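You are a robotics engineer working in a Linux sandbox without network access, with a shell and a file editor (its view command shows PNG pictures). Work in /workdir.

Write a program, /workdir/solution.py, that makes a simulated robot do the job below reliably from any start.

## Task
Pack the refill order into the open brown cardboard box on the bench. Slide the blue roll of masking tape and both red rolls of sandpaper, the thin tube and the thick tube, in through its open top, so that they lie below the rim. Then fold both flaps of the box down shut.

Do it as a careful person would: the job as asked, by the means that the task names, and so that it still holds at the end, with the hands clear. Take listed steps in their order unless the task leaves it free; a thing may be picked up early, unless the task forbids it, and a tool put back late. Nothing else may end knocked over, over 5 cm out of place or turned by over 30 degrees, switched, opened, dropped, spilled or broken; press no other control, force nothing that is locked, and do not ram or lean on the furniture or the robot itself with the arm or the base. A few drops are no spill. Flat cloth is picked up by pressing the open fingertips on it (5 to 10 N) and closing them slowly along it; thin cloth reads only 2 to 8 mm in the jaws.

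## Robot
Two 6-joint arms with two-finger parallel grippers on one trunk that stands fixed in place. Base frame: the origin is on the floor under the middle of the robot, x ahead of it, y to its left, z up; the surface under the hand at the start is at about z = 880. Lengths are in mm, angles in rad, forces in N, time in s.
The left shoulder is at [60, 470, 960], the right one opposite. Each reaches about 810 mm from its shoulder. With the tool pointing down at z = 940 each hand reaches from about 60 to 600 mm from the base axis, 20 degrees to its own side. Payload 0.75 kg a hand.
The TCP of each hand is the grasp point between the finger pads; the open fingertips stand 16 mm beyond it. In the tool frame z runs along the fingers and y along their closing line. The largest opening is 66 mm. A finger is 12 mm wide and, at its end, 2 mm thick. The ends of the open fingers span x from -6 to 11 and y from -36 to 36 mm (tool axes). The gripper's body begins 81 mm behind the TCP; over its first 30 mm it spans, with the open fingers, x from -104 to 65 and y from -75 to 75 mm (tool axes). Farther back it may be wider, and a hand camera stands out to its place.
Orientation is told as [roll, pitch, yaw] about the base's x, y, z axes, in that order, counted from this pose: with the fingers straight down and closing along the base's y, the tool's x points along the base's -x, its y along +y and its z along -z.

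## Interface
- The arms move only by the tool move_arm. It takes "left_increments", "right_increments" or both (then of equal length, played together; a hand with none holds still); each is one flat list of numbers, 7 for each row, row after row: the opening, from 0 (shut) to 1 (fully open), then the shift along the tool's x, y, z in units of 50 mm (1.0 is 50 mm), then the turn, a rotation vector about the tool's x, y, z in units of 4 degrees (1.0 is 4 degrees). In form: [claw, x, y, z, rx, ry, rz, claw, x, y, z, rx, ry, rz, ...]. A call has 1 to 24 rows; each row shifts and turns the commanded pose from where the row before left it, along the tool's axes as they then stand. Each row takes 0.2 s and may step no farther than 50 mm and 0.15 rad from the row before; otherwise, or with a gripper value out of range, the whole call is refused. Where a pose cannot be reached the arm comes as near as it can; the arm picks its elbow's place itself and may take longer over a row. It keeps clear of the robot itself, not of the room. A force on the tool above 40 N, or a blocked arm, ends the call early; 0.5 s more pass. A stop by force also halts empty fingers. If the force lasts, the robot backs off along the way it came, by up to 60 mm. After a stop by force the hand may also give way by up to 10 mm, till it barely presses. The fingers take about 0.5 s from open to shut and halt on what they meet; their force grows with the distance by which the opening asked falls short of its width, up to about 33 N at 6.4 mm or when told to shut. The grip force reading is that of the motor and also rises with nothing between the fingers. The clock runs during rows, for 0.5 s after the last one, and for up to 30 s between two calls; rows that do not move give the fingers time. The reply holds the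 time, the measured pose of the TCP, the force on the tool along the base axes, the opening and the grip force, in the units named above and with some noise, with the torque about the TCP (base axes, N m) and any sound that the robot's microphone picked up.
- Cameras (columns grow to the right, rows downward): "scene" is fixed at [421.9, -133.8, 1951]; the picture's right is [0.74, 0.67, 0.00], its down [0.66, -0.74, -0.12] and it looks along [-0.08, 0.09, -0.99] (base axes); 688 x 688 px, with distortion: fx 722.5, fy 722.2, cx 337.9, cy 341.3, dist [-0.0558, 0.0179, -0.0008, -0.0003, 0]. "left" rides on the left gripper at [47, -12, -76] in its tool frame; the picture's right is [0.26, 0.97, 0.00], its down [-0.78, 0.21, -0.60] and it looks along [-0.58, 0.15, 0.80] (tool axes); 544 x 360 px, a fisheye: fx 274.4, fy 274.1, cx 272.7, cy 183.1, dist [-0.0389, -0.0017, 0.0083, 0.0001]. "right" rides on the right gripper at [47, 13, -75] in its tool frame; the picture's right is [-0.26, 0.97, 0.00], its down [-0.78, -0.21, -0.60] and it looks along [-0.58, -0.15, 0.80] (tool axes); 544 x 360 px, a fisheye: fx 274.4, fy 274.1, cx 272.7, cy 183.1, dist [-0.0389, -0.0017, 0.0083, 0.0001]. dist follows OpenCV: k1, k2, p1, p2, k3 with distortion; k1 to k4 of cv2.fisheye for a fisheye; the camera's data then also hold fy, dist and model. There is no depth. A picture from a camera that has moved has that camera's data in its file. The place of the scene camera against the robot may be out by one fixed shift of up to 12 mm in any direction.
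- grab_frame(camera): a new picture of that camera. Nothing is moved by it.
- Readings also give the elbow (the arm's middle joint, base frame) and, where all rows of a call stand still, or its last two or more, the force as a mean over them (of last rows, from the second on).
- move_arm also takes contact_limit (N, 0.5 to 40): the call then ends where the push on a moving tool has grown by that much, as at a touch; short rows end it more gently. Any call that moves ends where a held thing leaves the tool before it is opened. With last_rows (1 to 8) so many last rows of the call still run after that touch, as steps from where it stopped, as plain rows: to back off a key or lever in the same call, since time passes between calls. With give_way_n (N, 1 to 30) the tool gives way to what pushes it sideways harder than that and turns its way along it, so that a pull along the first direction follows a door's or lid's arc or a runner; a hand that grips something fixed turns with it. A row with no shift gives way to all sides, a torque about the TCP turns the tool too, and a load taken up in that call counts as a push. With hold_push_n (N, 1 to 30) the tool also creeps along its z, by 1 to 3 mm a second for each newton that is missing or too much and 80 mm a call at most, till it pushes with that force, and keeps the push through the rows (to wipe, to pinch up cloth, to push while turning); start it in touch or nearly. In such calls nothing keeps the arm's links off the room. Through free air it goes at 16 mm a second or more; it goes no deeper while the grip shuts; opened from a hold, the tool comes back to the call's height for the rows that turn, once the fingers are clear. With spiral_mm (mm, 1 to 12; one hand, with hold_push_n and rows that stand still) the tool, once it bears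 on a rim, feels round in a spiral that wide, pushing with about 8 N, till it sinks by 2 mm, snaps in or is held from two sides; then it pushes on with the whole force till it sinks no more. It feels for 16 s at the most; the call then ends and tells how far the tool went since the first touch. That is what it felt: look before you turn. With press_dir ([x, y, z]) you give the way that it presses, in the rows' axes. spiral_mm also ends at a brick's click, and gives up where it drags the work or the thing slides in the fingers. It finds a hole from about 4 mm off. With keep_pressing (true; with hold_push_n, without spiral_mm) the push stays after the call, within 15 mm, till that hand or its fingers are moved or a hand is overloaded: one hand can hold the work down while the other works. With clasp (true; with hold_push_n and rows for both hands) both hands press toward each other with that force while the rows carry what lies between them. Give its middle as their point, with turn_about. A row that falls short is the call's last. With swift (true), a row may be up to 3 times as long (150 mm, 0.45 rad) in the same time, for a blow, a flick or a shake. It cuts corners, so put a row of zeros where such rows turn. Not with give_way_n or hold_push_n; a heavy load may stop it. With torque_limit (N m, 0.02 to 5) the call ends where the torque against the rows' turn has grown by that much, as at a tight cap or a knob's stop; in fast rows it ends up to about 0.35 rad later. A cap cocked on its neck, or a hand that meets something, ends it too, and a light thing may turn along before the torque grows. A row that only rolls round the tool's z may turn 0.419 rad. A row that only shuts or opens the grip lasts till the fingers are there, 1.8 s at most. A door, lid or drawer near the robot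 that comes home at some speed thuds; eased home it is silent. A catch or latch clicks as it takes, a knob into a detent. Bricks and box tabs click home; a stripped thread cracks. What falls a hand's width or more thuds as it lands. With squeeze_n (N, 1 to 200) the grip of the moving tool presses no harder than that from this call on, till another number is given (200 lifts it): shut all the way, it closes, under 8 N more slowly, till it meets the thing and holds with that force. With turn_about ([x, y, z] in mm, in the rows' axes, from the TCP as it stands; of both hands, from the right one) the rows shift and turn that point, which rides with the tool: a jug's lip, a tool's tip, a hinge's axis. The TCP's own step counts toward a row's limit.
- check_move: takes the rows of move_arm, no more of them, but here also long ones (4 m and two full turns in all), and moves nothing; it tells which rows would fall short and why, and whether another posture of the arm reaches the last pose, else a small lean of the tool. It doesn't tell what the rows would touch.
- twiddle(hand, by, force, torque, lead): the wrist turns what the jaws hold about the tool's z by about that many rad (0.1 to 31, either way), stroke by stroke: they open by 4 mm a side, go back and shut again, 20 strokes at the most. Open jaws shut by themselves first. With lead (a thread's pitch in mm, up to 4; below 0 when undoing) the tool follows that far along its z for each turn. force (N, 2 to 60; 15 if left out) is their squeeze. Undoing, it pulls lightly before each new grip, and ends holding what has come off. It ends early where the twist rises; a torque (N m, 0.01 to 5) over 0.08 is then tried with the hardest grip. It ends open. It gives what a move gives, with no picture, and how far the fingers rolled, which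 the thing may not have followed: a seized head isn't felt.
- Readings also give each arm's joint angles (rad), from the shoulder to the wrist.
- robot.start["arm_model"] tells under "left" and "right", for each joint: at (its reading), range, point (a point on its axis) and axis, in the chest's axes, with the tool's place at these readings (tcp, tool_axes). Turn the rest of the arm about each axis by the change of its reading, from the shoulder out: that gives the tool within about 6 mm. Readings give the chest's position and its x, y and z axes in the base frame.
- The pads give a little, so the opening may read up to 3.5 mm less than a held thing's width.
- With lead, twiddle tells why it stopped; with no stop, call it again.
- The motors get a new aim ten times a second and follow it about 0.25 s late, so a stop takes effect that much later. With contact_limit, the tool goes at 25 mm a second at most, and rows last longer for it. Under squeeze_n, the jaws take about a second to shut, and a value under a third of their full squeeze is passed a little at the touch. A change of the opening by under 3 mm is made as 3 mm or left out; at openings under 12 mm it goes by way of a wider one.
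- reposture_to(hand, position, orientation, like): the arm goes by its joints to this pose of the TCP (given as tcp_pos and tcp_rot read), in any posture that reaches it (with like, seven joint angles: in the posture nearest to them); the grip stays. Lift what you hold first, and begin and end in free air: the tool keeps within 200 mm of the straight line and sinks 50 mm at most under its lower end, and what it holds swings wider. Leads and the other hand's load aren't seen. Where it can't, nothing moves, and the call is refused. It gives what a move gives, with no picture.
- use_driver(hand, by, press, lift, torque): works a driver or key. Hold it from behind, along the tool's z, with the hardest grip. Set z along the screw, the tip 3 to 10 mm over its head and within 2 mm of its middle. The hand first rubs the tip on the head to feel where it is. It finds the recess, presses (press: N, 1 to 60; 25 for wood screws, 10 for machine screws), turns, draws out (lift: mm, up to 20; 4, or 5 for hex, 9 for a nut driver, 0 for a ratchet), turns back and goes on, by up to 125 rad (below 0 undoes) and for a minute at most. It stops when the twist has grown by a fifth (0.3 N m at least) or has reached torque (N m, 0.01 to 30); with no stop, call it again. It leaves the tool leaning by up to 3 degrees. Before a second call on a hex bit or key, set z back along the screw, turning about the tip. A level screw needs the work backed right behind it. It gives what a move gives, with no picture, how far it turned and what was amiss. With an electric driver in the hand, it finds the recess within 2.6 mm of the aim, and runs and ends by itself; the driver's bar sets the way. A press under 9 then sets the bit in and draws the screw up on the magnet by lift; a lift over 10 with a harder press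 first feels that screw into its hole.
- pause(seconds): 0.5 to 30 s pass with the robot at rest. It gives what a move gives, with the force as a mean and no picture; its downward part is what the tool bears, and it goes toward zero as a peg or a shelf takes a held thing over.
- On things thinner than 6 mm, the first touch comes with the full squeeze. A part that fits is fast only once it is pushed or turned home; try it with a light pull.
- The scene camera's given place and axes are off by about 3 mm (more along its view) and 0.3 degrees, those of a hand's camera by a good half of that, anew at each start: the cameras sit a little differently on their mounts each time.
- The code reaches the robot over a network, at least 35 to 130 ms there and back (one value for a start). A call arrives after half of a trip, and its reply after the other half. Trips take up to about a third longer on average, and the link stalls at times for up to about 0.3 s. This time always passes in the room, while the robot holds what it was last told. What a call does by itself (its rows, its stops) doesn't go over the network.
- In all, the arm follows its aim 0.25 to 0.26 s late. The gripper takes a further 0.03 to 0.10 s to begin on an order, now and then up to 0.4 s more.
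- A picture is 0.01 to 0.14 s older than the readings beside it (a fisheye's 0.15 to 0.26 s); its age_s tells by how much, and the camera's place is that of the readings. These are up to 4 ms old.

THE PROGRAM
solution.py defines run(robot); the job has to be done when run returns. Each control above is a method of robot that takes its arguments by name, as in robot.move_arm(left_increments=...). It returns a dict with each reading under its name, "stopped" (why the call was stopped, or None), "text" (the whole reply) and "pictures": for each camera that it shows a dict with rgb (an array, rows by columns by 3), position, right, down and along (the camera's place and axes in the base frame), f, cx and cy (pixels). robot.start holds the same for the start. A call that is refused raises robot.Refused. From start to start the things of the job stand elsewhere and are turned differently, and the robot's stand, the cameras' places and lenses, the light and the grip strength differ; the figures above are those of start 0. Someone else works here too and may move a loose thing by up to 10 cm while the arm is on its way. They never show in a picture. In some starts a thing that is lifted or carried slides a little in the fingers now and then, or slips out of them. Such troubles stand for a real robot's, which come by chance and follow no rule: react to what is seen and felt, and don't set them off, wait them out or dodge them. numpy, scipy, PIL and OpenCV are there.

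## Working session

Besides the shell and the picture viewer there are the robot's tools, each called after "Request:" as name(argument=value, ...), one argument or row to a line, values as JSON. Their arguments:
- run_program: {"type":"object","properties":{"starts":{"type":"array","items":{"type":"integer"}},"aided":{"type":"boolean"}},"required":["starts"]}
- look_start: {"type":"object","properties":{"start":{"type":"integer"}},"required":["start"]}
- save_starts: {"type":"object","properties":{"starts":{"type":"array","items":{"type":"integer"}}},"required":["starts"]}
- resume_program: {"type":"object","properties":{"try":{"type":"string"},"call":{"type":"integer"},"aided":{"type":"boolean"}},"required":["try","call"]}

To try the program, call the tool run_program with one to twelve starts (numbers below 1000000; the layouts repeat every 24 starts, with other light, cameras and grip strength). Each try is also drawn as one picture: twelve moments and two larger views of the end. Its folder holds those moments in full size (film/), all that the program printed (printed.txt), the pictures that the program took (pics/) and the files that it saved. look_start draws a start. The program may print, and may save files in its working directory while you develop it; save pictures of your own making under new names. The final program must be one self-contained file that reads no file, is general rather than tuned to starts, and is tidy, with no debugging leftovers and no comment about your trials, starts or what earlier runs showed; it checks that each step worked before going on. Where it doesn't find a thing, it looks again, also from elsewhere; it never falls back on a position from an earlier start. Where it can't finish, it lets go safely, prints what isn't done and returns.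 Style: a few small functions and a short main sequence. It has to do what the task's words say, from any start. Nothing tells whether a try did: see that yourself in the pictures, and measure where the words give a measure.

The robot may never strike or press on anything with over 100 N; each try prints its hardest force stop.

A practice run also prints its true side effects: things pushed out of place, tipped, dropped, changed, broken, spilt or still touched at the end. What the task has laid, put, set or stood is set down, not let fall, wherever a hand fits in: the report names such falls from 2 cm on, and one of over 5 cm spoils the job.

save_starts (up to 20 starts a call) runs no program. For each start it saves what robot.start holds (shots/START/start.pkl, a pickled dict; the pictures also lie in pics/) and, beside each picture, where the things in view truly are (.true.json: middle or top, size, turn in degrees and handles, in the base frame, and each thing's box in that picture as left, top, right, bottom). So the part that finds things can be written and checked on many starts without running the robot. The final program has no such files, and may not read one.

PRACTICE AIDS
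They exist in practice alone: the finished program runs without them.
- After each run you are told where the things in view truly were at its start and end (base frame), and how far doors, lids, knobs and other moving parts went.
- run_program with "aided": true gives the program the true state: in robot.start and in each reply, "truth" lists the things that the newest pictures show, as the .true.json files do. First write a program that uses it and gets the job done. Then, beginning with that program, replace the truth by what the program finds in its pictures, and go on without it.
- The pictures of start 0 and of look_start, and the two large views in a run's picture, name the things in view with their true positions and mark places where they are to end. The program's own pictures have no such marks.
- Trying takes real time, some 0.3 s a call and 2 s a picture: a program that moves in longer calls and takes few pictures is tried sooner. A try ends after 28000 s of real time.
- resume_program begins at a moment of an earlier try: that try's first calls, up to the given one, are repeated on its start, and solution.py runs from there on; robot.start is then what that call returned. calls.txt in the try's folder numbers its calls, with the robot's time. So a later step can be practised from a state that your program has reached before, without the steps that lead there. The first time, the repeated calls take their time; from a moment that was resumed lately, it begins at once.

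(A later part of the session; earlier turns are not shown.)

Request:
run_program(
  starts=[1,2,3,4,5,6],
  aided=true,
)

```text
start 1: the program ran to its end; ended at 98 s after 66 calls; force stops 0; side effects: none; picture: runs/007_start1/film.png
truly, at the start (base frame, mm): sanding sleeve middle [440.0, -147.0, 893.0], turned 0.0 degrees; packing box inside top [470.0, 120.0, 884.0], turned -90.0 degrees; sanding sleeve middle [571.0, -58.0, 937.0], turned -135.0 degrees; masking tape middle [444.0, 385.0, 892.0], turned 79.0 degrees; packing box front flap middle [348.0, 120.0, 1028.0], turned to 115.0 degrees (shut 0.0, open 200.0); packing box back flap middle [569.0, 120.0, 1032.0], turned to 88.0 degrees (shut 0.0, open 200.0); shop scale tare button middle [481.0, -530.0, 944.0], slid to -0.0 (shut 0.0, open 2.0); packing box middle [470.0, 120.0, 930.0], turned -90.0 degrees; shop scale middle [625.0, -470.0, 1090.0], turned -90.0 degrees
truly, at the end (base frame, mm): sanding sleeve middle [440.0, -147.0, 893.0], turned 0.0 degrees; packing box inside top [476.0, 133.0, 884.0], turned -88.0 degrees; sanding sleeve middle [571.0, -58.0, 937.0], turned -135.0 degrees; masking tape middle [444.0, 385.0, 892.0], turned 79.0 degrees; packing box front flap middle [369.0, 130.0, 1032.0], turned to 97.2 degrees (shut 0.0, open 200.0); packing box back flap middle [576.0, 137.0, 1032.0], turned to 88.1 degrees (shut 0.0, open 200.0); shop scale tare button middle [481.0, -530.0, 944.0], slid to -0.0 (shut 0.0, open 2.0); shop scale middle [625.0, -470.0, 1090.0], turned -90.0 degrees; packing box middle [476.0, 133.0, 930.0], turned -88.0 degrees
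truly, parts that move: packing box front flap turns from 0 (shut) to 200 (open) degrees: 115 at the start, 76.6 to 115 on the way, 97.2 at the end; packing box back flap turns from 0 (shut) to 200 (open) degrees: 88 at the start, 88 to 88.4 on the way, 88.1 at the end; shop scale tare button slides from 0 (shut) to 2 (open) mm: -0 at the start, -0 to -0 on the way, -0 at the end; foam drawer slides from 0 (shut) to 357 (open) mm: 0 at the start, 0 to 0 on the way, 0 at the end; ultrasonic bath start button slides from 0 (shut) to 4 (open) mm: -0 at the start, -0 to -0 on the way, -0 at the end; paper drawer slides from 0 (shut) to 357 (open) mm: 0 at the start, 0 to 0 on the way, 0 at the end
9999999972 [ 0.11 -0.06  0.    0.    0.11  0.  ] ['time: 44.8']
left err [-0.8  1.8 -0.9] dq [0.4 0.1 0.1 0.  0.3 0.9] lag [ 0.5 -0.5  1.1  0.  -0.2  0.3] F [-10.6, 2.4, -11.1] 46.2 False
left err [ 4.9 -3.  -3.7] dq [-0.9  0.9  0.   0.2 -0.5 -0.2] lag [-0.4  1.7 -0.3  0.2  0.1 -0.1] F [10.3, 0.7, 9.3] 47.5 False
right err [-2.2  2.5  1.1] dq [ 0.6  0.4 -0.8 -0.8  0.5  0.2] lag [ 0.2  0.4 -0.2 -0.7  0.9  0.1] F [-12.4, -17.6, -11.6] 52.7 False
right err [ 3.8 -1.6  5.1] dq [-0.2 -0.1 -0.8 -0.6 -0.3  0.6] lag [ 0.2  0.3 -0.9 -1.1  0.5  0.2] F [-6.2, -3.7, -0.5] 56.6 False
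right err [ 2.2  0.3 -6.6] dq [-0.   0.5  0.6 -0.7 -0.1 -0.1] lag [ 0.2  0.9 -0.1 -0.2  0.4  0.3] F [2.6, 9.1, 7.5] 62.5 False
right err [ 0.1  1.  -1.8] dq [ 0.1 -0.   0.3 -0.1 -0.3  0.5] lag [ 0.3  0.3 -0.5 -1.2  0.   0.8] F [-25.9, -8.5, -5.3] 67.9 False
right err [ 2.   2.6 -4.9] dq [ 0.2  0.8 -0.3 -0.5  0.1  0.1] lag [ 0.4  2.2 -0.3 -0.7  0.9  0.4] F [12.6, 14.5, 6.4] 72.5 False
strain 0.0
right err [-1.3 -2.1 -4.7] dq [-0.  -1.   2.4  0.2 -0.9 -0.3] lag [ 0.3 -0.7  1.9 -1.   0.   0.5] F [-15.6, -21.3, -8.5] 75.8 False
right err [ 0.  -0.3 -9.2] dq [-0.   0.2  0.9  0.  -0.1 -0.3] lag [ 0.3 -0.2  1.1 -0.7 -0.   0.1] F [-15.5, -21.9, -8.9] 78.4 False
right err [ 0.9  1.5 -2.5] dq [-0.   1.1 -1.9  0.1  1.3 -0.1] lag [ 0.3  0.9 -1.  -0.5  1.2 -0.1] F [-18.3, -23.8, -9.8] 79.4 False
right err [  1.7  -0.5 -11.5] dq [-0.1  0.6  0.5 -0.1  0.2  0. ] lag [ 0.1  2.6  0.2 -0.6  0.4 -0. ] F [20.6, 30.2, 8.7] 80.5 False
right err [ 3.7 -2.3 23.3] dq [-0.4 -1.  -1.1  0.2 -0.2  1.2] lag [-0.3 -1.3 -0.9 -0.4  0.2  1.2] F [-12.6, -22.2, 5.9] 82.3 False
right err [ 5.5 -3.1 21.9] dq [-0.6 -0.8 -1.5  0.8 -0.   1.9] lag [-0.3 -1.7 -1.4  0.2 -0.1  2.4] F [12.6, 14.1, 24.9] 83.5 False
right err [ 5.  -3.1 22.2] dq [-0.6 -1.2 -0.7  0.5 -0.7  2.1] lag [-0.9 -2.7 -1.2  0.6 -0.8  3.3] F [-4.6, -13.1, 18.5] 84.7 False
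right err [ -6.    3.5 -15.7] dq [ 0.8  0.6  0.5 -0.9  1.3 -2. ] lag [-0.1  3.3 -0.7 -0.4  1.2 -0.1] F [5.1, 6.2, -5.9] 87.6 False
right err [-6.3  2.   9.2] dq [-0.3 -2.5  0.3  1.  -0.8  0.1] lag [ 0.   0.7 -0.4 -0.  -0.2  0.1] F [10.6, 0.9, 7.5] 94.5 False
reposture 0.7999999999999972 [ 0.   -0.11  0.    0.    0.23  0.  ] ['time: 95.3']
right err [  4.2   5.9 -16.9] dq [ 0.9  2.   1.4  0.3 -0.1  0.8] lag [ 0.7 -0.3  0.9  0.2 -0.2  0.9] F [-11.5, -0.1, -10.3] 96.7 False
right err [-1.7 -1.2  5.6] dq [-0.1 -0.6 -0.6 -0.2  0.2 -1.3] lag [-0.1  1.9 -1.  -0.   0.  -0.1] F [10.5, 0.5, 7.1] 98.1 False

start 2: the program ran to its end; ended at 104 s after 66 calls; force stops 0; side effects: none; picture: runs/007_start2/film.png
truly, at the start (base frame, mm): sanding sleeve middle [440.0, -197.0, 893.0], turned 0.0 degrees; packing box inside top [470.0, 70.0, 884.0], turned -90.0 degrees; sanding sleeve middle [488.0, -264.0, 937.0], turned 96.0 degrees; masking tape middle [445.0, 286.0, 892.0], turned 68.0 degrees; packing box front flap middle [348.0, 70.0, 1028.0], turned to 115.0 degrees (shut 0.0, open 200.0); packing box back flap middle [569.0, 70.0, 1032.0], turned to 88.0 degrees (shut 0.0, open 200.0); packing box middle [470.0, 70.0, 930.0], turned -90.0 degrees
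truly, at the end (base frame, mm): sanding sleeve middle [440.0, -197.0, 893.0], turned 0.0 degrees; packing box inside top [470.0, 70.0, 884.0], turned -90.0 degrees; sanding sleeve middle [488.0, -264.0, 937.0], turned 96.0 degrees; masking tape middle [445.0, 286.0, 892.0], turned 68.0 degrees; packing box front flap middle [348.0, 70.0, 1028.0], turned to 115.0 degrees (shut 0.0, open 200.0); packing box back flap middle [569.0, 70.0, 1032.0], turned to 88.0 degrees (shut 0.0, open 200.0); grimy cabinet lock middle [359.0, 590.0, 890.0], turned -88.0 degrees; shop scale tare button middle [481.0, -580.0, 944.0], slid to -0.0 (shut 0.0, open 2.0); ultrasonic bath start button middle [477.0, 560.0, 916.0], slid to -0.0 (shut 0.0, open 4.0); grimy cabinet lock middle [429.0, 590.0, 890.0], turned -90.0 degrees; shop scale middle [625.0, -520.0, 1090.0], turned -90.0 degrees
truly, parts that move: packing box front flap turns from 0 (shut) to 200 (open) degrees: 115 at the start, 115 to 115 on the way, 115 at the end; packing box back flap turns from 0 (shut) to 200 (open) degrees: 88 at the start, 88 to 88 on the way, 88 at the end; ultrasonic bath start button slides from 0 (shut) to 4 (open) mm: -0 at the start, -0 to -0 on the way, -0 at the end; shop scale tare button slides from 0 (shut) to 2 (open) mm: -0 at the start, -0 to -0 on the way, -0 at the end; foam drawer slides from 0 (shut) to 357 (open) mm: 0 at the start, 0 to 0 on the way, 0 at the end; finishing room light switch turns from 0 (shut) to 50 (open) degrees: 50 at the start, 50 to 50 on the way, 50 at the end; polisher mop turns from 0 (shut) to 360 (open) degrees: -0 at the start, -0 to -0 on the way, -0 at the end
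00000043 [ 0.    0.    0.   -0.11  0.11  0.  ] ['time: 51.2']
left err [ 0.8  3.2 -4.1] dq [-0.4  0.3  0.6  1.5 -0.2 -1.4] lag [ 0.1 -0.2  1.1 -0.1 -0.1 -0.1] F [-12.5, 2.0, -12.3] 52.6 False
left err [ 0.8  0.  -0.8] dq [-1.   0.2  0.   1.2  0.  -1.2] lag [-0.3  1.2 -0.2  0.2 -0.2 -0.3] F [11.1, -2.1, 9.2] 54.0 False
right err [-2.6 -3.4  6.5] dq [ 0.  -1.   0.5 -0.1  0.   0.3] lag [-0.4 -1.   1.1  0.4 -0.1 -0.1] F [-14.9, -21.0, -18.2] 59.1 False
right err [-0.4  3.6  4.8] dq [ 0.1 -0.4  0.4  0.7 -1.3 -0.5] lag [-0.2 -1.1  1.5  0.2 -0.5 -0.7] F [-17.2, -10.2, -11.8] 63.1 False
right err [-0.3  3.9 -1. ] dq [ 0.2  0.6 -0.7 -0.3 -0.2  0.3] lag [-0.1 -0.5  0.8  0.1 -0.1 -0. ] F [-7.9, -26.2, -17.8] 68.9 False
right err [-1.5  0.2 -4.3] dq [ 0.1 -0.1  1.  -0.1 -0.1 -0.2] lag [-0.1 -0.6  0.9  0.1 -0.2 -0.2] F [-5.1, -0.9, 0.3] 74.0 False
right err [ 1.8 -0.3  5.8] dq [-0.3 -0.  -0.8  0.5  0.3 -0.1] lag [-0.4  1.1 -0.2  0.7  0.2 -0.8] F [12.2, 12.5, 7.9] 78.6 False
strain 0.0
right err [-0.8 -1.3  0.1] dq [-0.  -0.2  0.3  0.1  0.1  0. ] lag [-0.5 -0.9  1.1  0.7  0.3 -0.8] F [-12.3, -18.0, -6.7] 82.1 False
right err [-0.7  1.6  1.6] dq [ 0.1 -0.   0.  -0.  -0.4  0.1] lag [-0.3 -0.9  1.1  0.7 -0.2 -0.5] F [-15.8, -21.2, -9.3] 84.7 False
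right err [-1.   1.5  0.7] dq [ 0.1  0.1 -0.1 -0.  -0.1  0. ] lag [-0.2 -0.8  1.   0.6 -0.3 -0.5] F [-9.7, -13.5, -4.3] 85.8 False
right err [-0.9  1.6  0.7] dq [ 0.1  0.1 -0.2 -0.  -0.1  0. ] lag [-0.  -0.7  0.8  0.6 -0.3 -0.5] F [-5.6, -5.2, -1.9] 86.8 False
right err [-1.6 -0.9 -5.4] dq [ 0.   0.   0.5 -0.   0.2  0.1] lag [-0.  -0.8  0.4  0.5 -0.1 -0.3] F [-0.8, 0.8, 5.3] 88.8 False
right err [-0.3  0.9 -2.8] dq [ 0.   0.3  0.   0.2 -0.1 -0.2] lag [ 0.  -0.6  1.1  0.7  0.2 -0.5] F [-16.1, -19.2, -4.7] 89.8 False
right err [1.5 0.8 0.4] dq [ 0.   0.3 -0.4 -0.5 -0.2  0.5] lag [ 0.   1.3  0.8  0.2 -0.   0. ] F [-4.0, -4.6, -7.7] 90.8 False
right err [ 1.3  0.9 -2.2] dq [-0.2  0.4 -0.1  0.5 -0.2 -0.2] lag [-0.1  1.7  0.3  0.5 -0.1 -0.4] F [16.7, 24.5, 8.5] 93.8 False
right err [-1.9 -3.9  5.1] dq [-1.6 -0.8 -0.3  0.8 -0.1 -1.1] lag [-1.7  0.9 -0.   1.3 -0.4 -1.5] F [12.6, 0.8, 9.2] 100.5 False
reposture 0.7999999999999972 [-0.11  0.    0.    0.    0.11  0.  ] ['time: 101.3']
right err [ 4.6  0.2 -1.7] dq [ 0.1  0.9 -0.6  0.   0.   0.4] lag [-0.4  0.1  0.5  0.2  0.2 -0.4] F [-11.9, -1.0, -13.9] 102.7 False
right err [3.2 0.8 1.3] dq [ 0.3  0.5 -0.7 -0.1  0.   1. ] lag [-0.1  1.6 -0.7  0.1  0.2 -0.1] F [12.4, -1.4, 8.3] 104.1 False

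start 3: the program ran to its end; ended at 100 s after 66 calls; force stops 0; side effects: none; picture: runs/007_start3/film.png
truly, at the start (base frame, mm): sanding sleeve middle [440.0, -197.0, 893.0], turned 0.0 degrees; packing box inside top [470.0, 70.0, 884.0], turned -90.0 degrees; sanding sleeve middle [644.0, -167.0, 937.0], turned 170.0 degrees; masking tape middle [386.0, 314.0, 892.0], turned -128.0 degrees; packing box front flap middle [348.0, 70.0, 1028.0], turned to 115.0 degrees (shut 0.0, open 200.0); packing box back flap middle [569.0, 70.0, 1032.0], turned to 88.0 degrees (shut 0.0, open 200.0); shop scale tare button middle [481.0, -580.0, 944.0], slid to -0.0 (shut 0.0, open 2.0); packing box middle [470.0, 70.0, 930.0], turned -90.0 degrees; shop scale middle [625.0, -520.0, 1090.0], turned -90.0 degrees
truly, at the end (base frame, mm): sanding sleeve middle [440.0, -197.0, 893.0], turned 0.0 degrees; packing box inside top [470.0, 70.0, 884.0], turned -90.0 degrees; sanding sleeve middle [644.0, -167.0, 937.0], turned 170.0 degrees; masking tape middle [386.0, 314.0, 892.0], turned -128.0 degrees; packing box front flap middle [348.0, 70.0, 1028.0], turned to 115.0 degrees (shut 0.0, open 200.0); packing box back flap middle [569.0, 70.0, 1032.0], turned to 88.0 degrees (shut 0.0, open 200.0); grimy cabinet lock middle [359.0, 590.0, 890.0], turned -88.0 degrees; shop scale tare button middle [481.0, -580.0, 944.0], slid to -0.0 (shut 0.0, open 2.0); ultrasonic bath start button middle [477.0, 560.0, 916.0], slid to -0.0 (shut 0.0, open 4.0); grimy cabinet lock middle [429.0, 590.0, 890.0], turned -90.0 degrees; shop scale middle [625.0, -520.0, 1090.0], turned -90.0 degrees
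truly, parts that move: packing box front flap turns from 0 (shut) to 200 (open) degrees: 115 at the start, 115 to 115 on the way, 115 at the end; packing box back flap turns from 0 (shut) to 200 (open) degrees: 88 at the start, 88 to 88 on the way, 88 at the end; shop scale tare button slides from 0 (shut) to 2 (open) mm: -0 at the start, -0 to -0 on the way, -0 at the end; ultrasonic bath start button slides from 0 (shut) to 4 (open) mm: -0 at the start, -0 to -0 on the way, -0 at the end; polisher mop turns from 0 (shut) to 360 (open) degrees: -0 at the start, -0 to -0 on the way, -0 at the end; foam drawer slides from 0 (shut) to 357 (open) mm: 0 at the start, 0 to 0 on the way, 0 at the end
alse
reposture 0.7999999999999972 [ 0.11  0.    0.   -0.11  0.11  0.11] ['time: 47.4']
left err [ 2.4  2.4 -2.5] dq [-0.1  0.9 -0.5  0.9  0.4 -1.5] lag [ 0.2  0.1  0.2 -0.   0.1  0.1] F [-11.0, 0.4, -12.0] 48.8 False
left err [3.3 0.5 1.8] dq [-0.3  0.7 -0.9  0.4  0.3 -1. ] lag [-0.   1.6 -0.7  0.2  0.6 -0.3] F [8.9, 1.1, 10.3] 50.1 False
right err [-1.6  1.9  0.8] dq [ 0.5 -0.2  0.4 -0.8 -0.5  0.5] lag [ 0.1 -0.2  1.  -0.7 -0.1  0.1] F [-13.1, -17.4, -14.6] 55.1 False
right err [5.7 1.6 2. ] dq [-0.1  0.8 -1.4 -0.2 -0.5 -0.1] lag [ 0.3  0.6 -0.6 -0.7  0.3 -0. ] F [-17.0, -10.2, -12.2] 59.2 False
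right err [ 3.3  1.4 -9. ] dq [ 0.   0.9  0.4 -0.9 -0.1 -0.3] lag [ 0.1  2.  -0.  -0.4  0.3  0.1] F [4.9, 14.6, 5.1] 65.0 False
right err [1.1 1.  6.8] dq [ 0.1  0.2 -1.8 -0.   0.1  0.8] lag [ 0.4  0.7 -1.8 -0.7  0.4  1. ] F [3.3, 1.8, 5.0] 70.0 False
right err [-0.8 -1.2 -3.9] dq [ 0.   0.1  0.3 -0.1  0.5 -0.1] lag [ 0.1  1.9 -0.5 -0.3  0.5 -0.1] F [10.0, 12.3, 6.3] 74.5 False
strain 0.0
right err [-1.1 -1.7 12. ] dq [ 0.1 -0.8 -0.5 -0.3  0.3  0.5] lag [ 0.3 -0.1  0.5 -1.   0.8  0.3] F [-8.9, -10.0, -2.2] 78.1 False
right err [-0.3 -0.2 -4.9] dq [ 0.1  0.2  0.3 -0.1  0.  -0.5] lag [ 0.3  0.2 -0.2 -1.   0.5  0.3] F [-7.8, -8.2, -1.5] 80.9 False
right err [1.  1.6 4.2] dq [ 0.1  0.2 -0.8  0.   0.   0. ] lag [ 0.4  2.2 -0.3 -0.9  0.6 -0.1] F [-4.4, -6.7, -8.5] 81.9 False
right err [0.7 1.4 0.7] dq [ 0.1  0.2 -0.2  0.1 -0.4  0. ] lag [ 0.4  2.4 -0.4 -0.8  0.2 -0.1] F [13.2, 18.5, 6.3] 82.8 False
right err [ 2.9 -2.8 -2.5] dq [-0.3  0.   0.3 -0.  -0.1  0.5] lag [ 0.1  0.3 -0.1 -0.8  0.3  0.4] F [-9.5, -12.0, -2.9] 84.8 False
right err [ 1.4 -1.6 -3.7] dq [-0.2  0.2  0.3  0.  -0.1  0.2] lag [-0.   0.4  0.1 -0.8  0.2  0.5] F [-3.9, -7.0, -0.1] 85.8 False
right err [ 1.1 -0.3 -0.3] dq [-0.1  0.2 -0.3  0.   0.4 -0.2] lag [-0.1  0.6 -0.2 -0.7  0.7  0.3] F [-12.3, -17.6, -4.6] 86.8 False
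right err [-1.2  2.  -2.9] dq [ 0.2  0.3  0.1 -0.1 -0.2  0.4] lag [ 0.1  2.6 -0.  -0.9  0.6  0.3] F [0.3, 0.4, -9.3] 89.9 False
right err [-2.9  2.   9. ] dq [-0.1 -1.6 -0.5  0.8 -0.5 -0.2] lag [ 0.3  1.  -0.5 -0.1 -0.2  0.1] F [10.1, 1.0, 6.7] 96.2 False
reposture 0.7999999999999972 [-0.06  0.    0.11  0.11  0.    0.  ] ['time: 97.0']
right err [-4.   0.5 -3.3] dq [-0.3 -0.6  1.3  0.5 -0.1 -0.4] lag [-0.2 -0.3  1.1  0.2 -0.3 -0.3] F [-9.2, 1.1, -11.2] 98.4 False
right err [-3.8  0.4  0.3] dq [ 0.1 -0.7  0.5 -0.1  0.2 -0.2] lag [ 0.1  1.3 -0.   0.1 -0.1  0.1] F [10.2, -1.3, 7.5] 99.8 False

start 4: the program ran to its end; ended at 100 s after 66 calls; force stops 0; side effects: none; picture: runs/007_start4/film.png
truly, at the start (base frame, mm): sanding sleeve middle [440.0, -197.0, 893.0], turned 0.0 degrees; packing box inside top [470.0, 70.0, 884.0], turned -90.0 degrees; sanding sleeve middle [592.0, -257.0, 937.0], turned 139.0 degrees; masking tape middle [553.0, 300.0, 892.0], turned 129.0 degrees; packing box front flap middle [348.0, 70.0, 1028.0], turned to 115.0 degrees (shut 0.0, open 200.0); packing box back flap middle [569.0, 70.0, 1032.0], turned to 88.0 degrees (shut 0.0, open 200.0); shop scale tare button middle [481.0, -580.0, 944.0], slid to -0.0 (shut 0.0, open 2.0); packing box middle [470.0, 70.0, 930.0], turned -90.0 degrees; shop scale middle [625.0, -520.0, 1090.0], turned -90.0 degrees
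truly, at the end (base frame, mm): sanding sleeve middle [440.0, -197.0, 893.0], turned 0.0 degrees; packing box inside top [470.0, 70.0, 884.0], turned -90.0 degrees; sanding sleeve middle [592.0, -257.0, 937.0], turned 139.0 degrees; masking tape middle [553.0, 300.0, 892.0], turned 129.0 degrees; packing box front flap middle [348.0, 70.0, 1028.0], turned to 115.0 degrees (shut 0.0, open 200.0); packing box back flap middle [569.0, 70.0, 1032.0], turned to 88.0 degrees (shut 0.0, open 200.0); grimy cabinet lock middle [359.0, 590.0, 890.0], turned -88.0 degrees; shop scale tare button middle [481.0, -580.0, 944.0], slid to -0.0 (shut 0.0, open 2.0); ultrasonic bath start button middle [477.0, 560.0, 916.0], slid to -0.0 (shut 0.0, open 4.0); grimy cabinet lock middle [429.0, 590.0, 890.0], turned -90.0 degrees; shop scale middle [625.0, -520.0, 1090.0], turned -90.0 degrees
truly, parts that move: packing box front flap turns from 0 (shut) to 200 (open) degrees: 115 at the start, 115 to 115 on the way, 115 at the end; packing box back flap turns from 0 (shut) to 200 (open) degrees: 88 at the start, 88 to 88 on the way, 88 at the end; shop scale tare button slides from 0 (shut) to 2 (open) mm: -0 at the start, -0 to -0 on the way, -0 at the end; ultrasonic bath start button slides from 0 (shut) to 4 (open) mm: -0 at the start, -0 to -0 on the way, -0 at the end; foam drawer slides from 0 (shut) to 357 (open) mm: 0 at the start, 0 to 0 on the way, 0 at the end; polisher mop turns from 0 (shut) to 360 (open) degrees: -0 at the start, -0 to -0 on the way, -0 at the end
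.8000000000000043 [ 0.06  0.    0.   -0.11  0.11  0.  ] ['time: 47.1']
left err [-2.  -0.7 -3.3] dq [ 0.   0.2  0.5 -0.3  0.6 -0.5] lag [ 0.1 -0.4  1.4 -0.1 -0.2  0. ] F [-11.4, 0.7, -13.0] 48.5 False
left err [ 1.7  0.  -0.7] dq [-0.1  0.3  0.   0.1 -0.2 -0.8] lag [-0.   1.1 -0.4  0.   0.6 -0. ] F [10.4, 1.5, 10.4] 49.9 False
right err [-2.2  1.8  2.4] dq [ 0.5  0.2 -0.8 -0.6  0.4 -0.2] lag [ 0.1  0.2 -0.2 -0.7  0.7 -0.1] F [-7.3, -10.5, -5.6] 54.9 False
right err [2.9 0.5 1.4] dq [-0.   0.3 -0.7 -0.4 -0.3  0.4] lag [ 0.4  0.5 -1.  -0.9  0.5 -0. ] F [-3.8, -2.2, 0.7] 59.0 False
right err [ 0.6 -2.   0.9] dq [ 0.1 -0.2  0.5 -0.9  0.1 -0.5] lag [ 0.2  0.9 -0.4 -0.4  0.5 -0.1] F [-5.4, -17.3, -11.8] 64.8 False
right err [ 2.3 -1.5  4.7] dq [-0.2 -0.1 -0.8 -0.1 -0.2  0.8] lag [ 0.2  0.4 -1.2 -1.   0.4  0.7] F [-14.4, -4.2, -2.4] 70.0 False
right err [  2.3   0.3 -14.5] dq [-0.1  1.2  0.4 -0.4  0.3  0.1] lag [ 0.1  2.1 -0.7 -0.6  0.9  0.1] F [11.3, 13.9, 6.5] 74.7 False
strain 0.0
right err [-1.   0.1  2.2] dq [ 0.  -0.1 -0.2  0.1  0.3 -0.2] lag [ 0.3  0.3 -0.3 -0.9  1.3  0.3] F [-13.2, -16.1, -5.4] 78.2 False
right err [ 0.8 -0.9  1.3] dq [-0.1 -0.3  0.5  0.1 -0.6 -0.3] lag [ 0.2 -0.  -0.2 -0.5  0.4 -0.2] F [0.2, 1.7, 6.3] 80.9 False
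right err [ 1.4 -1.4 -4.8] dq [-0.1  0.1  0.5 -0.2 -0.3  0.5] lag [ 0.2  0.1  0.2 -0.8  0.   0.2] F [-12.7, -16.0, -5.0] 81.9 False
right err [ 1.1 -0.5 -3.9] dq [-0.1  0.4 -0.1  0.1  0.3 -0.1] lag [ 0.1  0.4  0.1 -0.8  0.3  0.2] F [-12.6, -16.4, -7.1] 82.9 False
right err [1.7 1.6 4.7] dq [ 0.  -0.  -0.2 -0.3 -0.9  0.2] lag [ 0.1  0.  -0.1 -1.2  0.4  0.5] F [2.0, 1.8, 5.3] 84.9 False
right err [ 0.3  0.9 -0.1] dq [ 0.   0.   0.2 -0.1 -0.7  0.2] lag [ 0.2  0.1 -0.  -0.9 -0.4  0.5] F [0.5, 1.6, 4.0] 85.9 False
right err [-0.9 -0.2 -2.9] dq [ 0.   0.   0.3  0.2  0.1 -0.3] lag [ 0.2  0.1  0.4 -0.7 -0.3  0.2] F [-10.3, -14.0, -2.9] 86.9 False
right err [  2.6   2.5 -11.8] dq [-0.2  1.1 -0.1  1.  -0.2 -0.9] lag [ 0.   2.7  0.3  0.2  0.4 -0.7] F [1.2, 4.0, -6.9] 89.9 False
right err [-3.5  0.9  6.7] dq [-0.3 -1.3 -0.2  0.6 -0.2  0.1] lag [-0.1  0.9 -0.3  0.  -0.4 -0.3] F [11.4, 0.8, 7.3] 96.5 False
reposture 0.9000000000000057 [-0.11  0.    0.11  0.    0.06  0.  ] ['time: 97.4']
right err [-2.4 -1.3 -1.6] dq [-0.4 -0.5  0.7  0.2 -0.2  0. ] lag [-0.3 -0.4  1.   0.2 -0.  -0.1] F [-10.2, -2.0, -8.4] 98.8 False
right err [-1.1  1.3 -0. ] dq [ 0.5 -0.1  0.1 -0.2  0.2  0.3] lag [ 0.3  1.4 -0.1  0.  -0.2  0.2] F [10.7, -0.6, 7.9] 100.2 False

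start 5: the program ran to its end; ended at 98 s after 66 calls; force stops 0; side effects: none; picture: runs/007_start5/film.png
truly, at the start (base frame, mm): sanding sleeve middle [490.0, -247.0, 893.0], turned 0.0 degrees; packing box inside top [520.0, 20.0, 884.0], turned -90.0 degrees; sanding sleeve middle [718.0, -234.0, 937.0], turned -111.0 degrees; masking tape middle [448.0, 239.0, 892.0], turned 108.0 degrees; packing box front flap middle [398.0, 20.0, 1028.0], turned to 115.0 degrees (shut 0.0, open 200.0); packing box back flap middle [619.0, 20.0, 1032.0], turned to 88.0 degrees (shut 0.0, open 200.0); grimy cabinet lock middle [409.0, 540.0, 890.0], turned -88.0 degrees; grimy cabinet lock middle [479.0, 540.0, 890.0], turned -90.0 degrees; ultrasonic bath start button middle [527.0, 510.0, 916.0], slid to -0.0 (shut 0.0, open 4.0); tarnished brass finger plate middle [405.0, 740.0, 886.0], turned -94.0 degrees; packing box middle [520.0, 20.0, 930.0], turned -90.0 degrees
truly, at the end (base frame, mm): sanding sleeve middle [490.0, -247.0, 893.0], turned 0.0 degrees; packing box inside top [520.0, 20.0, 884.0], turned -90.0 degrees; sanding sleeve middle [718.0, -234.0, 937.0], turned -111.0 degrees; masking tape middle [448.0, 239.0, 892.0], turned 108.0 degrees; packing box front flap middle [398.0, 20.0, 1028.0], turned to 115.0 degrees (shut 0.0, open 200.0); packing box back flap middle [619.0, 20.0, 1032.0], turned to 88.0 degrees (shut 0.0, open 200.0); grimy cabinet lock middle [409.0, 540.0, 890.0], turned -88.0 degrees; grimy cabinet lock middle [479.0, 540.0, 890.0], turned -90.0 degrees; ultrasonic bath start button middle [527.0, 510.0, 916.0], slid to -0.0 (shut 0.0, open 4.0); shop scale tare button middle [531.0, -630.0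, 944.0], slid to -0.0 (shut 0.0, open 2.0)
truly, parts that move: packing box front flap turns from 0 (shut) to 200 (open) degrees: 115 at the start, 115 to 115 on the way, 115 at the end; packing box back flap turns from 0 (shut) to 200 (open) degrees: 88 at the start, 88 to 88 on the way, 88 at the end; ultrasonic bath start button slides from 0 (shut) to 4 (open) mm: -0 at the start, -0 to -0 on the way, -0 at the end; foam drawer slides from 0 (shut) to 357 (open) mm: 0 at the start, 0 to 0 on the way, 0 at the end; shop scale tare button slides from 0 (shut) to 2 (open) mm: -0 at the start, -0 to -0 on the way, -0 at the end
posture 0.8000000000000043 [ 0.   -0.06  0.11  0.    0.    0.  ] ['time: 47.2']
left err [ 0.2 -3.3 -0.2] dq [ 0.   0.1 -0.1 -1.   0.   0.9] lag [ 0.   0.1  0.5 -0.1  0.1  0.3] F [-10.4, 1.0, -10.1] 48.6 False
left err [ 0.4 -1.6  1.2] dq [ 0.   0.1 -0.3 -0.5  0.2  0.3] lag [ 0.   1.6 -0.6 -0.3  0.3  0.4] F [10.7, -0.2, 8.3] 49.9 False
right err [ 0.6 -1.7  6.2] dq [-0.2 -0.3 -0.3  0.  -0.2  0.1] lag [-0.6 -0.3  0.3  0.5  0.3 -0.3] F [-12.4, -13.7, -10.7] 54.6 False
right err [-0.2  3.  -0.5] dq [-0.1 -0.   0.6  1.  -0.7 -0.2] lag [-0.4 -0.3  0.   0.5  0.1 -0.5] F [-14.0, -6.0, -7.8] 58.4 False
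right err [-4.   3.1  1.1] dq [ 0.7  0.1 -0.2 -0.4  0.1  0.3] lag [ 0.  -0.2  0.   0.1  0.2  0.1] F [4.3, 8.0, 9.1] 64.1 False
right err [-1.9  5.2 -3.8] dq [ 0.6  0.1  0.5 -0.  -0.3  0. ] lag [ 0.3 -0.2  0.5  0.2 -0.1  0.1] F [6.4, 1.8, 6.7] 69.0 False
right err [ 3.5 -0.4 -0.5] dq [-0.6  0.4 -0.4  0.9  0.  -0.3] lag [-0.6  1.5 -0.3  1.1  0.3 -0.7] F [13.0, 11.3, 6.7] 73.4 False
strain 0.0
right err [-3.1 -1.6  2.9] dq [ 0.1 -0.8  0.9 -0.1 -0.2  0.1] lag [-0.5 -1.   1.4  0.7  0.1 -0.6] F [-14.0, -15.8, -6.8] 76.7 False
right err [-0.4  3.6 -0.4] dq [ 0.4  0.5 -0.8 -0.5  0.2 -0. ] lag [-0.1 -0.4  0.4  0.2  0.1  0. ] F [-16.2, -18.1, -7.5] 79.4 False
right err [ 2.2 -0.5 -5.1] dq [-0.2  0.6 -0.3 -0.2  0.3 -0.3] lag [ 0.1  2.1 -0.6 -0.1  0.4 -0.3] F [16.6, 18.9, 6.2] 80.3 False
right err [ 0.8 -0.7 -3.4] dq [-0.2  0.2  0.1  0.4  0.1  0.3] lag [-0.1  2.3 -0.5  0.4  0.5 -0.3] F [18.5, 19.8, 5.8] 81.3 False
right err [ 0.3 -1.6 -0.5] dq [-0.  -0.1  0.4 -0.4 -0.1 -0.1] lag [-0.1 -0.5 -0.1  0.3  0.4 -0.1] F [2.3, -0.2, 4.7] 83.2 False
right err [ 0.9 -0.5 -1.3] dq [ 0.   0.1  0.1 -0.6 -0.1  0.3] lag [-0.1 -0.5  0.6 -0.3  0.3  0.3] F [-10.0, -10.2, -0.2] 84.2 False
right err [0.8 1.1 1. ] dq [ 0.   0.2 -0.3 -0.1 -0.1  0.3] lag [-0.1 -0.3  0.3 -0.4  0.2  0.3] F [-16.6, -18.2, -4.7] 85.1 False
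right err [-1.1 -0.3  3. ] dq [-0.  -0.2 -0.   0.8  0.2 -0.5] lag [-0.1  2.  -0.5  0.4  0.4 -0.2] F [17.1, 17.7, 4.2] 88.0 False
right err [-4.3 -2.4  2.1] dq [-1.1 -1.3  0.7  0.5 -0.4 -0.5] lag [-1.   0.7  0.1  1.  -0.3 -0.7] F [11.9, 1.1, 7.6] 94.2 False
reposture 0.7999999999999972 [ 0.   -0.11  0.    0.    0.11  0.11] ['time: 95.0']
right err [-2.7 -0.2 -5. ] dq [ 0.1 -0.2  1.1 -0.3 -0.1  0.1] lag [-0.4 -0.7  1.7  0.  -0.5 -0.2] F [-11.7, -0.7, -10.5] 96.4 False
right err [-0.5  2.3 -0. ] dq [0.3 0.  0.  0.4 0.1 0.2] lag [-0.1  1.4  0.1  0.  -0.3 -0. ] F [11.3, 0.9, 7.7] 97.7 False

start 6: the program ran to its end; ended at 101 s after 65 calls; force stops 0; side effects: none; picture: runs/007_start6/film.png
truly, at the start (base frame, mm): sanding sleeve middle [440.0, -247.0, 893.0], turned 0.0 degrees; packing box inside top [470.0, 20.0, 884.0], turned -90.0 degrees; sanding sleeve middle [626.0, -278.0, 937.0], turned -143.0 degrees; masking tape middle [422.0, 331.0, 892.0], turned -164.0 degrees; packing box front flap middle [348.0, 20.0, 1028.0], turned to 115.0 degrees (shut 0.0, open 200.0); packing box back flap middle [569.0, 20.0, 1032.0], turned to 88.0 degrees (shut 0.0, open 200.0); grimy cabinet lock middle [359.0, 540.0, 890.0], turned -88.0 degrees; ultrasonic bath start button middle [477.0, 510.0, 916.0], slid to -0.0 (shut 0.0, open 4.0); grimy cabinet lock middle [429.0, 540.0, 890.0], turned -90.0 degrees; packing box middle [470.0, 20.0, 930.0], turned -90.0 degrees; tarnished brass finger plate middle [355.0, 740.0, 886.0], turned -94.0 degrees; polisher mop middle [595.0, 731.0, 1050.0], turned to -0.0 degrees (shut 0.0, open 360.0)
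truly, at the end (base frame, mm): sanding sleeve middle [440.0, -247.0, 893.0], turned 0.0 degrees; packing box inside top [470.0, 20.0, 884.0], turned -90.0 degrees; sanding sleeve middle [626.0, -278.0, 937.0], turned -143.0 degrees; masking tape middle [422.0, 331.0, 892.0], turned -164.0 degrees; packing box front flap middle [348.0, 20.0, 1028.0], turned to 115.0 degrees (shut 0.0, open 200.0); packing box back flap middle [569.0, 20.0, 1032.0], turned to 88.0 degrees (shut 0.0, open 200.0); grimy cabinet lock middle [359.0, 540.0, 890.0], turned -88.0 degrees; ultrasonic bath start button middle [477.0, 510.0, 916.0], slid to -0.0 (shut 0.0, open 4.0); grimy cabinet lock middle [429.0, 540.0, 890.0], turned -90.0 degrees; shop scale tare button middle [481.0, -630.0, 944.0], slid to -0.0 (shut 0.0, open 2.0); tarnished brass finger plate middle [355.0, 740.0, 886.0], turned -94.0 degrees; shop scale middle [625.0, -570.0, 1090.0], turned -90.0 degrees
truly, parts that move: packing box front flap turns from 0 (shut) to 200 (open) degrees: 115 at the start, 115 to 115 on the way, 115 at the end; packing box back flap turns from 0 (shut) to 200 (open) degrees: 88 at the start, 88 to 88 on the way, 88 at the end; ultrasonic bath start button slides from 0 (shut) to 4 (open) mm: -0 at the start, -0 to -0 on the way, -0 at the end; polisher mop turns from 0 (shut) to 360 (open) degrees: -0 at the start, -0 to -0 on the way, -0 at the end; foam drawer slides from 0 (shut) to 357 (open) mm: 0 at the start, 0 to 0 on the way, 0 at the end; shop scale tare button slides from 0 (shut) to 2 (open) mm: -0 at the start, -0 to -0 on the way, -0 at the end
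se
reposture 0.8000000000000043 [0.11 0.   0.   0.   0.17 0.  ] ['time: 49.6']
left err [-3.3 -3.9 -0. ] dq [ 0.2 -0.5  0.5 -1.5  0.3  0.7] lag [ 0.1 -0.5  1.2 -0.2 -0.2  0.1] F [-10.5, 1.6, -10.5] 51.1 False
left err [ 0.8 -4.2  1.4] dq [-0.2 -0.4  0.1 -1.  -0.7  0. ] lag [-0.   1.3  0.  -0.3  0.   0.1] F [11.0, 0.4, 9.6] 52.5 False
right err [-3.2 -0.8  5.2] dq [ 0.4 -0.5 -0.2 -0.5  0.3  0.3] lag [-0.  -0.5  0.4 -0.   0.5 -0.1] F [-13.2, -16.6, -13.8] 57.2 False
right err [-1.  5.  2.] dq [ 0.2 -0.   0.   0.7 -0.9 -0.2] lag [-0.  -0.5  0.5  0.2 -0.1 -0.3] F [-17.6, -9.7, -11.8] 61.1 False
right err [ 1.   4.1 -5.9] dq [-0.   1.  -0.6  0.1  0.1  0.6] lag [-0.   0.5 -0.2  0.1  0.2  0.3] F [-1.0, -4.2, -3.5] 66.9 False
right err [ 2.1  0.5 -1.4] dq [-0.1  0.4 -0.5 -0.  -0.  -0.2] lag [-0.1 -0.1 -0.   0.2  0.1  0.1] F [1.7, 2.1, 4.5] 71.7 False
right err [ 0.3 -0.8  1.2] dq [-0.1 -0.2  0.1 -0.1 -0.1  0.2] lag [-0.1  1.  -0.1 -0.   0.4 -0.1] F [9.3, 10.5, 7.8] 76.2 False
strain 0.0
right err [-1.8 -3.  -0.5] dq [-0.1 -0.6  0.7  0.5  0.3 -0.4] lag [-0.1 -0.7  0.7  0.4  0.6 -0.3] F [-12.2, -13.4, -4.6] 79.8 False
right err [0.1 1.2 2.1] dq [-0.  -0.1  0.2  0.2 -0.8  0.1] lag [-0.1 -0.8  0.8  0.1 -0.1 -0. ] F [-12.0, -14.2, -5.1] 82.6 False
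right err [-0.4  1.  -0.4] dq [-0.   0.1 -0.1  0.4  0.  -0.4] lag [-0.1 -0.7  0.7  0.6  0.2 -0.4] F [-11.8, -15.8, -5.5] 83.6 False
right err [ 0.5  0.5 -0.3] dq [-0.   0.2 -0.1 -0.3  0.  -0.1] lag [-0.1 -0.5  0.6  0.3  0.2 -0.1] F [-5.8, -6.9, -1.8] 84.7 False
right err [-0.2  1.1  0. ] dq [ 0.1  0.2 -0.1 -0.1 -0.1  0.1] lag [ 0.  -0.6  0.4  0.   0.1 -0. ] F [-5.3, -8.9, 1.5] 86.7 False
right err [-0.4  0.8 -0.2] dq [ 0.1  0.2 -0.2 -0.1  0.2  0.1] lag [ 0.1  1.1  0.2 -0.1  0.3  0.1] F [-3.8, -3.3, -6.4] 87.8 False
right err [-0.3  1.  -0.6] dq [ 0.1  0.2 -0.   0.1 -0.1 -0.1] lag [ 0.2  1.3 -0.2  0.1  0.2 -0.1] F [11.7, 14.7, 2.9] 88.8 False
right err [ 1.1  0.2 -6.4] dq [-0.1  0.6  0.   0.   0.3 -0.2] lag [ 0.1  1.9  0.   0.3  0.5 -0.3] F [2.5, 5.9, -4.6] 91.8 False
right err [-0.4 -3.3  4.3] dq [-1.6 -1.   0.   1.  -0.9 -1.3] lag [-1.7  0.9 -0.2  1.2 -0.5 -1.6] F [10.6, 1.0, 9.4] 97.2 False
reposture 0.8999999999999915 [0.   0.   0.17 0.   0.   0.  ] ['time: 98.1']
right err [ 1.7 -0.6 -2.7] dq [-0.2  0.5 -0.1  0.1  0.1 -0.1] lag [-0.3 -0.1  0.8  0.4 -0.1 -0.4] F [-10.4, -1.5, -11.7] 99.6 False
right err [ 0.2 -0.1 -0. ] dq [ 0.3  0.4 -0.3 -0.4  0.5  0.2] lag [ 0.   1.6 -0.5 -0.   0.4 -0.3] F [10.0, -0.3, 10.8] 101.0 False
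```

```bash
cd /workdir; cut -c1-150 runs/007_start6/printed.txt | head -22; echo; cut -c1-150 runs/007_start2/printed.txt | head -22; head -30 runs/007_start6/calls.txt | cut -c1-200
```

```text
left err [-5.8 -0.3  1. ] dq [-0.2 -0.8  0.4  0.1  0.7 -0.1] lag [-0.2  1.  -0.4  0.1  0.5 -0. ] F [10.6, 1.4, 10.3] 1.0 False
right err [-5.2 -3.2  1.1] dq [-1.7 -0.9  0.5  1.1  0.4 -1.6] lag [-1.3  0.9 -0.3  1.1  0.2 -1.2] F [10.9, 0.5, 11.0] 5.1 False
left err [-2.4 -1.1  2.9] dq [-0.5 -0.1 -0.3  0.5  0.3 -0.1] lag [-0.1 -0.1  0.3  0.6  0.8 -0.1] F [-10.8, 13.3, -11.1] 9.5 False
left err [2.8 1.  1.5] dq [ 0.1 -0.1  0.   0.3 -0.7 -0.3] lag [-0.3 -0.2  0.3  0.8  0.1  0.1] F [-16.5, 8.0, -11.2] 13.5 False
left err [ 2.8  0.4 -3.4] dq [ 0.   0.3  0.4  0.7 -0.2  0.3] lag [-0.1  0.1  0.7  0.2 -0.1 -0.1] F [-2.4, 8.5, -3.6] 19.2 False
left err [ 0.1  0.5 -0.8] dq [ 0.  -0.1  0.3  0.1 -0.1 -0.2] lag [-0.3 -0.3  0.6  0.9 -0.2 -0.3] F [-19.9, 6.5, -11.6] 23.8 False
left err [ 2.3  0.1 -3.1] dq [ 0.2  0.4  0.1  0.2 -0.2  0. ] lag [ 0.1  1.5 -0.3  0.4  0.5  0.1] F [11.1, -10.1, 6.3] 28.3 False
strain 0.0
left err [-2.7 -2.1 -3.4] dq [-0.3  0.2  0.2  0.   0.1 -0.4] lag [-0.4 -0.1  0.8  0.9  0.6 -0.5] F [-11.5, 11.1, -3.4] 31.9 False
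left err [ 0.2 -1.   3.8] dq [-0.  -0.1 -0.  -0.2 -0.5  0.2] lag [-0.3 -0.2  0.5  0.7  0.1 -0.2] F [-3.1, 3.0, 4.6] 34.6 False
left err [ 1.1  1.2 -1.9] dq [-0.   0.1 -0.1  1.1  0.3 -0.8] lag [-0.4 -0.1  0.4  1.5  0.  -1. ] F [-9.0, 10.0, -2.5] 35.7 False
left err [ 1.9  0.8 -2. ] dq [ 0.2  0.3 -0.1  0.2  0.1 -0.1] lag [-0.2  0.2  0.3  1.1  0.7 -0.3] F [-9.1, 7.5, -1.1] 36.8 False
left err [ 1.  -1.7  0.7] dq [-0.1  0.2 -0.1  0.3 -0.5 -0.7] lag [-0.  -0.   0.2  1.4  0.2 -1. ] F [-5.9, 7.7, 0.7] 38.6 False
left err [-0.3 -1.4 -1.4] dq [-0.1  0.2 -0.1 -0.1  0.1 -0.8] lag [-0.1  1.7  0.1  1.2  0.1 -1.1] F [3.2, -3.7, -3.5] 39.7 False
left err [-0.6 -1.6 -1.2] dq [-0.   0.2 -0.2 -0.8  0.1  0.7] lag [-0.2  1.9 -0.1  0.4  0.2 -0.3] F [5.3, -5.4, -4.8] 40.8 False
left err [ 0.4  0.5 -8.4] dq [ 0.1  0.5  0.3  0.3  0.3 -0.9] lag [-0.1  2.4  0.   1.3  0.5 -0.8] F [4.5, -4.1, -6.6] 43.7 False
left err [-2.7 -3.3  6.9] dq [ 0.2 -1.5 -0.1 -1.3 -0.6  0.4] lag [-0.2  0.9 -0.1 -0.1 -0.4  0.1] F [10.4, -1.9, 8.1] 48.8 False
reposture 0.8000000000000043 [0.11 0.   0.   0.   0.17 0.  ] ['time: 49.6']
left err [-3.3 -3.9 -0. ] dq [ 0.2 -0.5  0.5 -1.5  0.3  0.7] lag [ 0.1 -0.5  1.2 -0.2 -0.2  0.1] F [-10.5, 1.6, -10.5] 51.1 False
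left err [ 0.8 -4.2  1.4] dq [-0.2 -0.4  0.1 -1.  -0.7  0. ] lag [-0.   1.3  0.  -0.3  0.   0.1] F [11.0, 0.4, 9.6] 52.5 False
right err [-3.2 -0.8  5.2] dq [ 0.4 -0.5 -0.2 -0.5  0.3  0.3] lag [-0.  -0.5  0.4 -0.   0.5 -0.1] F [-13.2, -16.6, -13.8] 57.2 False
right err [-1.  5.  2.] dq [ 0.2 -0.   0.   0.7 -0.9 -0.2] lag [-0.  -0.5  0.5  0.2 -0.1 -0.3] F [-17.6, -9.7, -11.8] 61.1 False

left err [-3.9  3.9  0.1] dq [ 2.  -0.7  0.6 -1.2  0.2  1.7] lag [ 1.6  1.1 -0.2 -1.2  0.   1.3] F [11.4, -0.8, 11.1] 4.0 False
right err [-5.2 -4.2 -1. ] dq [-1.9 -0.9  1.   1.   0.1 -1.8] lag [-1.5  0.9  0.2  1.1 -0.1 -1.4] F [11.6, 1.6, 11.8] 8.2 False
left err [-2.8  4.3  5.9] dq [ 0.1 -0.9  0.1  0.1  0.4 -0.1] lag [ 0.5 -0.9  0.7 -0.4  0.4  0.3] F [-11.2, 12.0, -12.7] 12.2 False
left err [ 1.  -3.3  3.4] dq [ 0.1 -0.1  0.  -1.  -1.   0.4] lag [ 0.3 -0.8  0.7 -0.5 -0.2  0.7] F [-10.6, 3.6, -5.6] 16.0 False
left err [-0.8 -3.2  0.7] dq [-0.3  0.3 -0.5  0.2  0.  -0.3] lag [ 0.2 -0.4  0.2 -0.2  0.1 -0. ] F [-4.7, 11.3, -7.8] 21.7 False
left err [ 1.3 -0.8 -1.6] dq [-0.   0.4 -0.3  0.1 -0.  -0. ] lag [ 0.3 -0.4  0.5 -0.1  0.1 -0. ] F [-27.8, 7.3, -18.7] 25.9 False
left err [-0.9  1.1  2.3] dq [ 0.3 -0.5  0.1 -0.7 -0.  -0. ] lag [ 0.5  0.7 -0.1 -0.9  0.4  0.7] F [10.9, -7.9, 8.4] 30.5 False
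strain 0.0
left err [-1.8  0.8  0.4] dq [-0.  -0.3  0.5 -0.5 -0.1  0.5] lag [ 0.5 -0.7  0.9 -1.4  0.3  1.2] F [-10.9, 12.8, -4.4] 34.1 False
left err [-0.5 -1.5  2. ] dq [-0.2  0.  -0.3  0.1 -0.2 -0.3] lag [ 0.3 -0.7  0.7 -1.3 -0.1  0.8] F [-10.8, 12.0, -3.7] 36.8 False
left err [-0.5 -0.9 -0.4] dq [-0.2  0.1 -0.   0.8 -0.1  0.2] lag [ 0.1 -0.6 -0.2 -0.5 -0.1  0.2] F [1.3, -1.9, 5.5] 37.8 False
left err [-2.5 -1.9 -2.1] dq [-0.1  0.1  0.1 -1.2  0.2  0.5] lag [-0.  -0.5 -0.  -1.3  0.   1.3] F [-0.2, 0.0, 3.1] 38.9 False
left err [-0.8 -0.  -3.3] dq [-0.   0.2  0.1 -0.2  0.2 -0.1] lag [-0.1 -0.5  0.1 -1.5  0.2  1.2] F [-8.8, 6.8, 0.1] 40.7 False
left err [-0.8  0.4 -3.6] dq [-0.   0.3  0.1 -0.1  0.3 -0.1] lag [-0.1  1.   0.2 -1.6  0.5  1.2] F [-2.0, 1.4, -5.0] 41.7 False
left err [-0.1  0.1 -2.5] dq [-0.   0.2  0.1  0.   0.  -0.1] lag [-0.1  1.1  0.3 -1.6  0.4  1.1] F [3.5, -5.2, -2.0] 42.7 False
left err [ 2.1 -0.4 -3.7] dq [-0.   0.5  0.1  0.8 -0.5 -0.7] lag [-0.1  1.6  0.4 -0.8 -0.1  0.5] F [5.7, -7.7, -4.0] 45.6 False
left err [-1.6  3.5  3.2] dq [ 1.1 -0.6 -0.1 -0.2 -0.1  0.7] lag [ 1.1  1.   0.6 -1.  -0.2  0.9] F [4.3, -0.8, -3.9] 50.4 False
reposture 0.8000000000000043 [ 0.    0.    0.   -0.11  0.11  0.  ] ['time: 51.2']
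left err [ 0.8  3.2 -4.1] dq [-0.4  0.3  0.6  1.5 -0.2 -1.4] lag [ 0.1 -0.2  1.1 -0.1 -0.1 -0.1] F [-12.5, 2.0, -12.3] 52.6 False
left err [ 0.8  0.  -0.8] dq [-1.   0.2  0.   1.2  0.  -1.2] lag [-0.3  1.2 -0.2  0.2 -0.2 -0.3] F [11.1, -2.1, 9.2] 54.0 False
right err [-2.6 -3.4  6.5] dq [ 0.  -1.   0.5 -0.1  0.   0.3] lag [-0.4 -1.   1.1  0.4 -0.1 -0.1] F [-14.9, -21.0, -18.2] 59.1 False
right err [-0.4  3.6  4.8] dq [ 0.1 -0.4  0.4  0.7 -1.3 -0.5] lag [-0.2 -1.1  1.5  0.2 -0.5 -0.7] F [-17.2, -10.2, -11.8] 63.1 False
1 1.0 s move_arm
2 5.1 s move_arm
3 5.2 s grab_frame
4 9.5 s move_arm
5 10.6 s pause
6 10.8 s grab_frame
7 13.5 s move_arm
8 14.6 s pause
9 14.7 s grab_frame
10 19.2 s move_arm
11 20.4 s pause
12 20.5 s grab_frame
13 23.8 s move_arm
14 24.9 s pause
15 25.1 s grab_frame
16 28.3 s move_arm
17 29.5 s pause
18 29.6 s grab_frame
19 31.9 s move_arm
20 33.0 s pause
21 33.2 s grab_frame
22 34.6 s move_arm
23 35.7 s move_arm
24 36.8 s move_arm
25 38.6 s move_arm
26 39.7 s move_arm
27 40.8 s move_arm
28 41.9 s pause
29 42.0 s grab_frame
30 43.7 s move_arm
```

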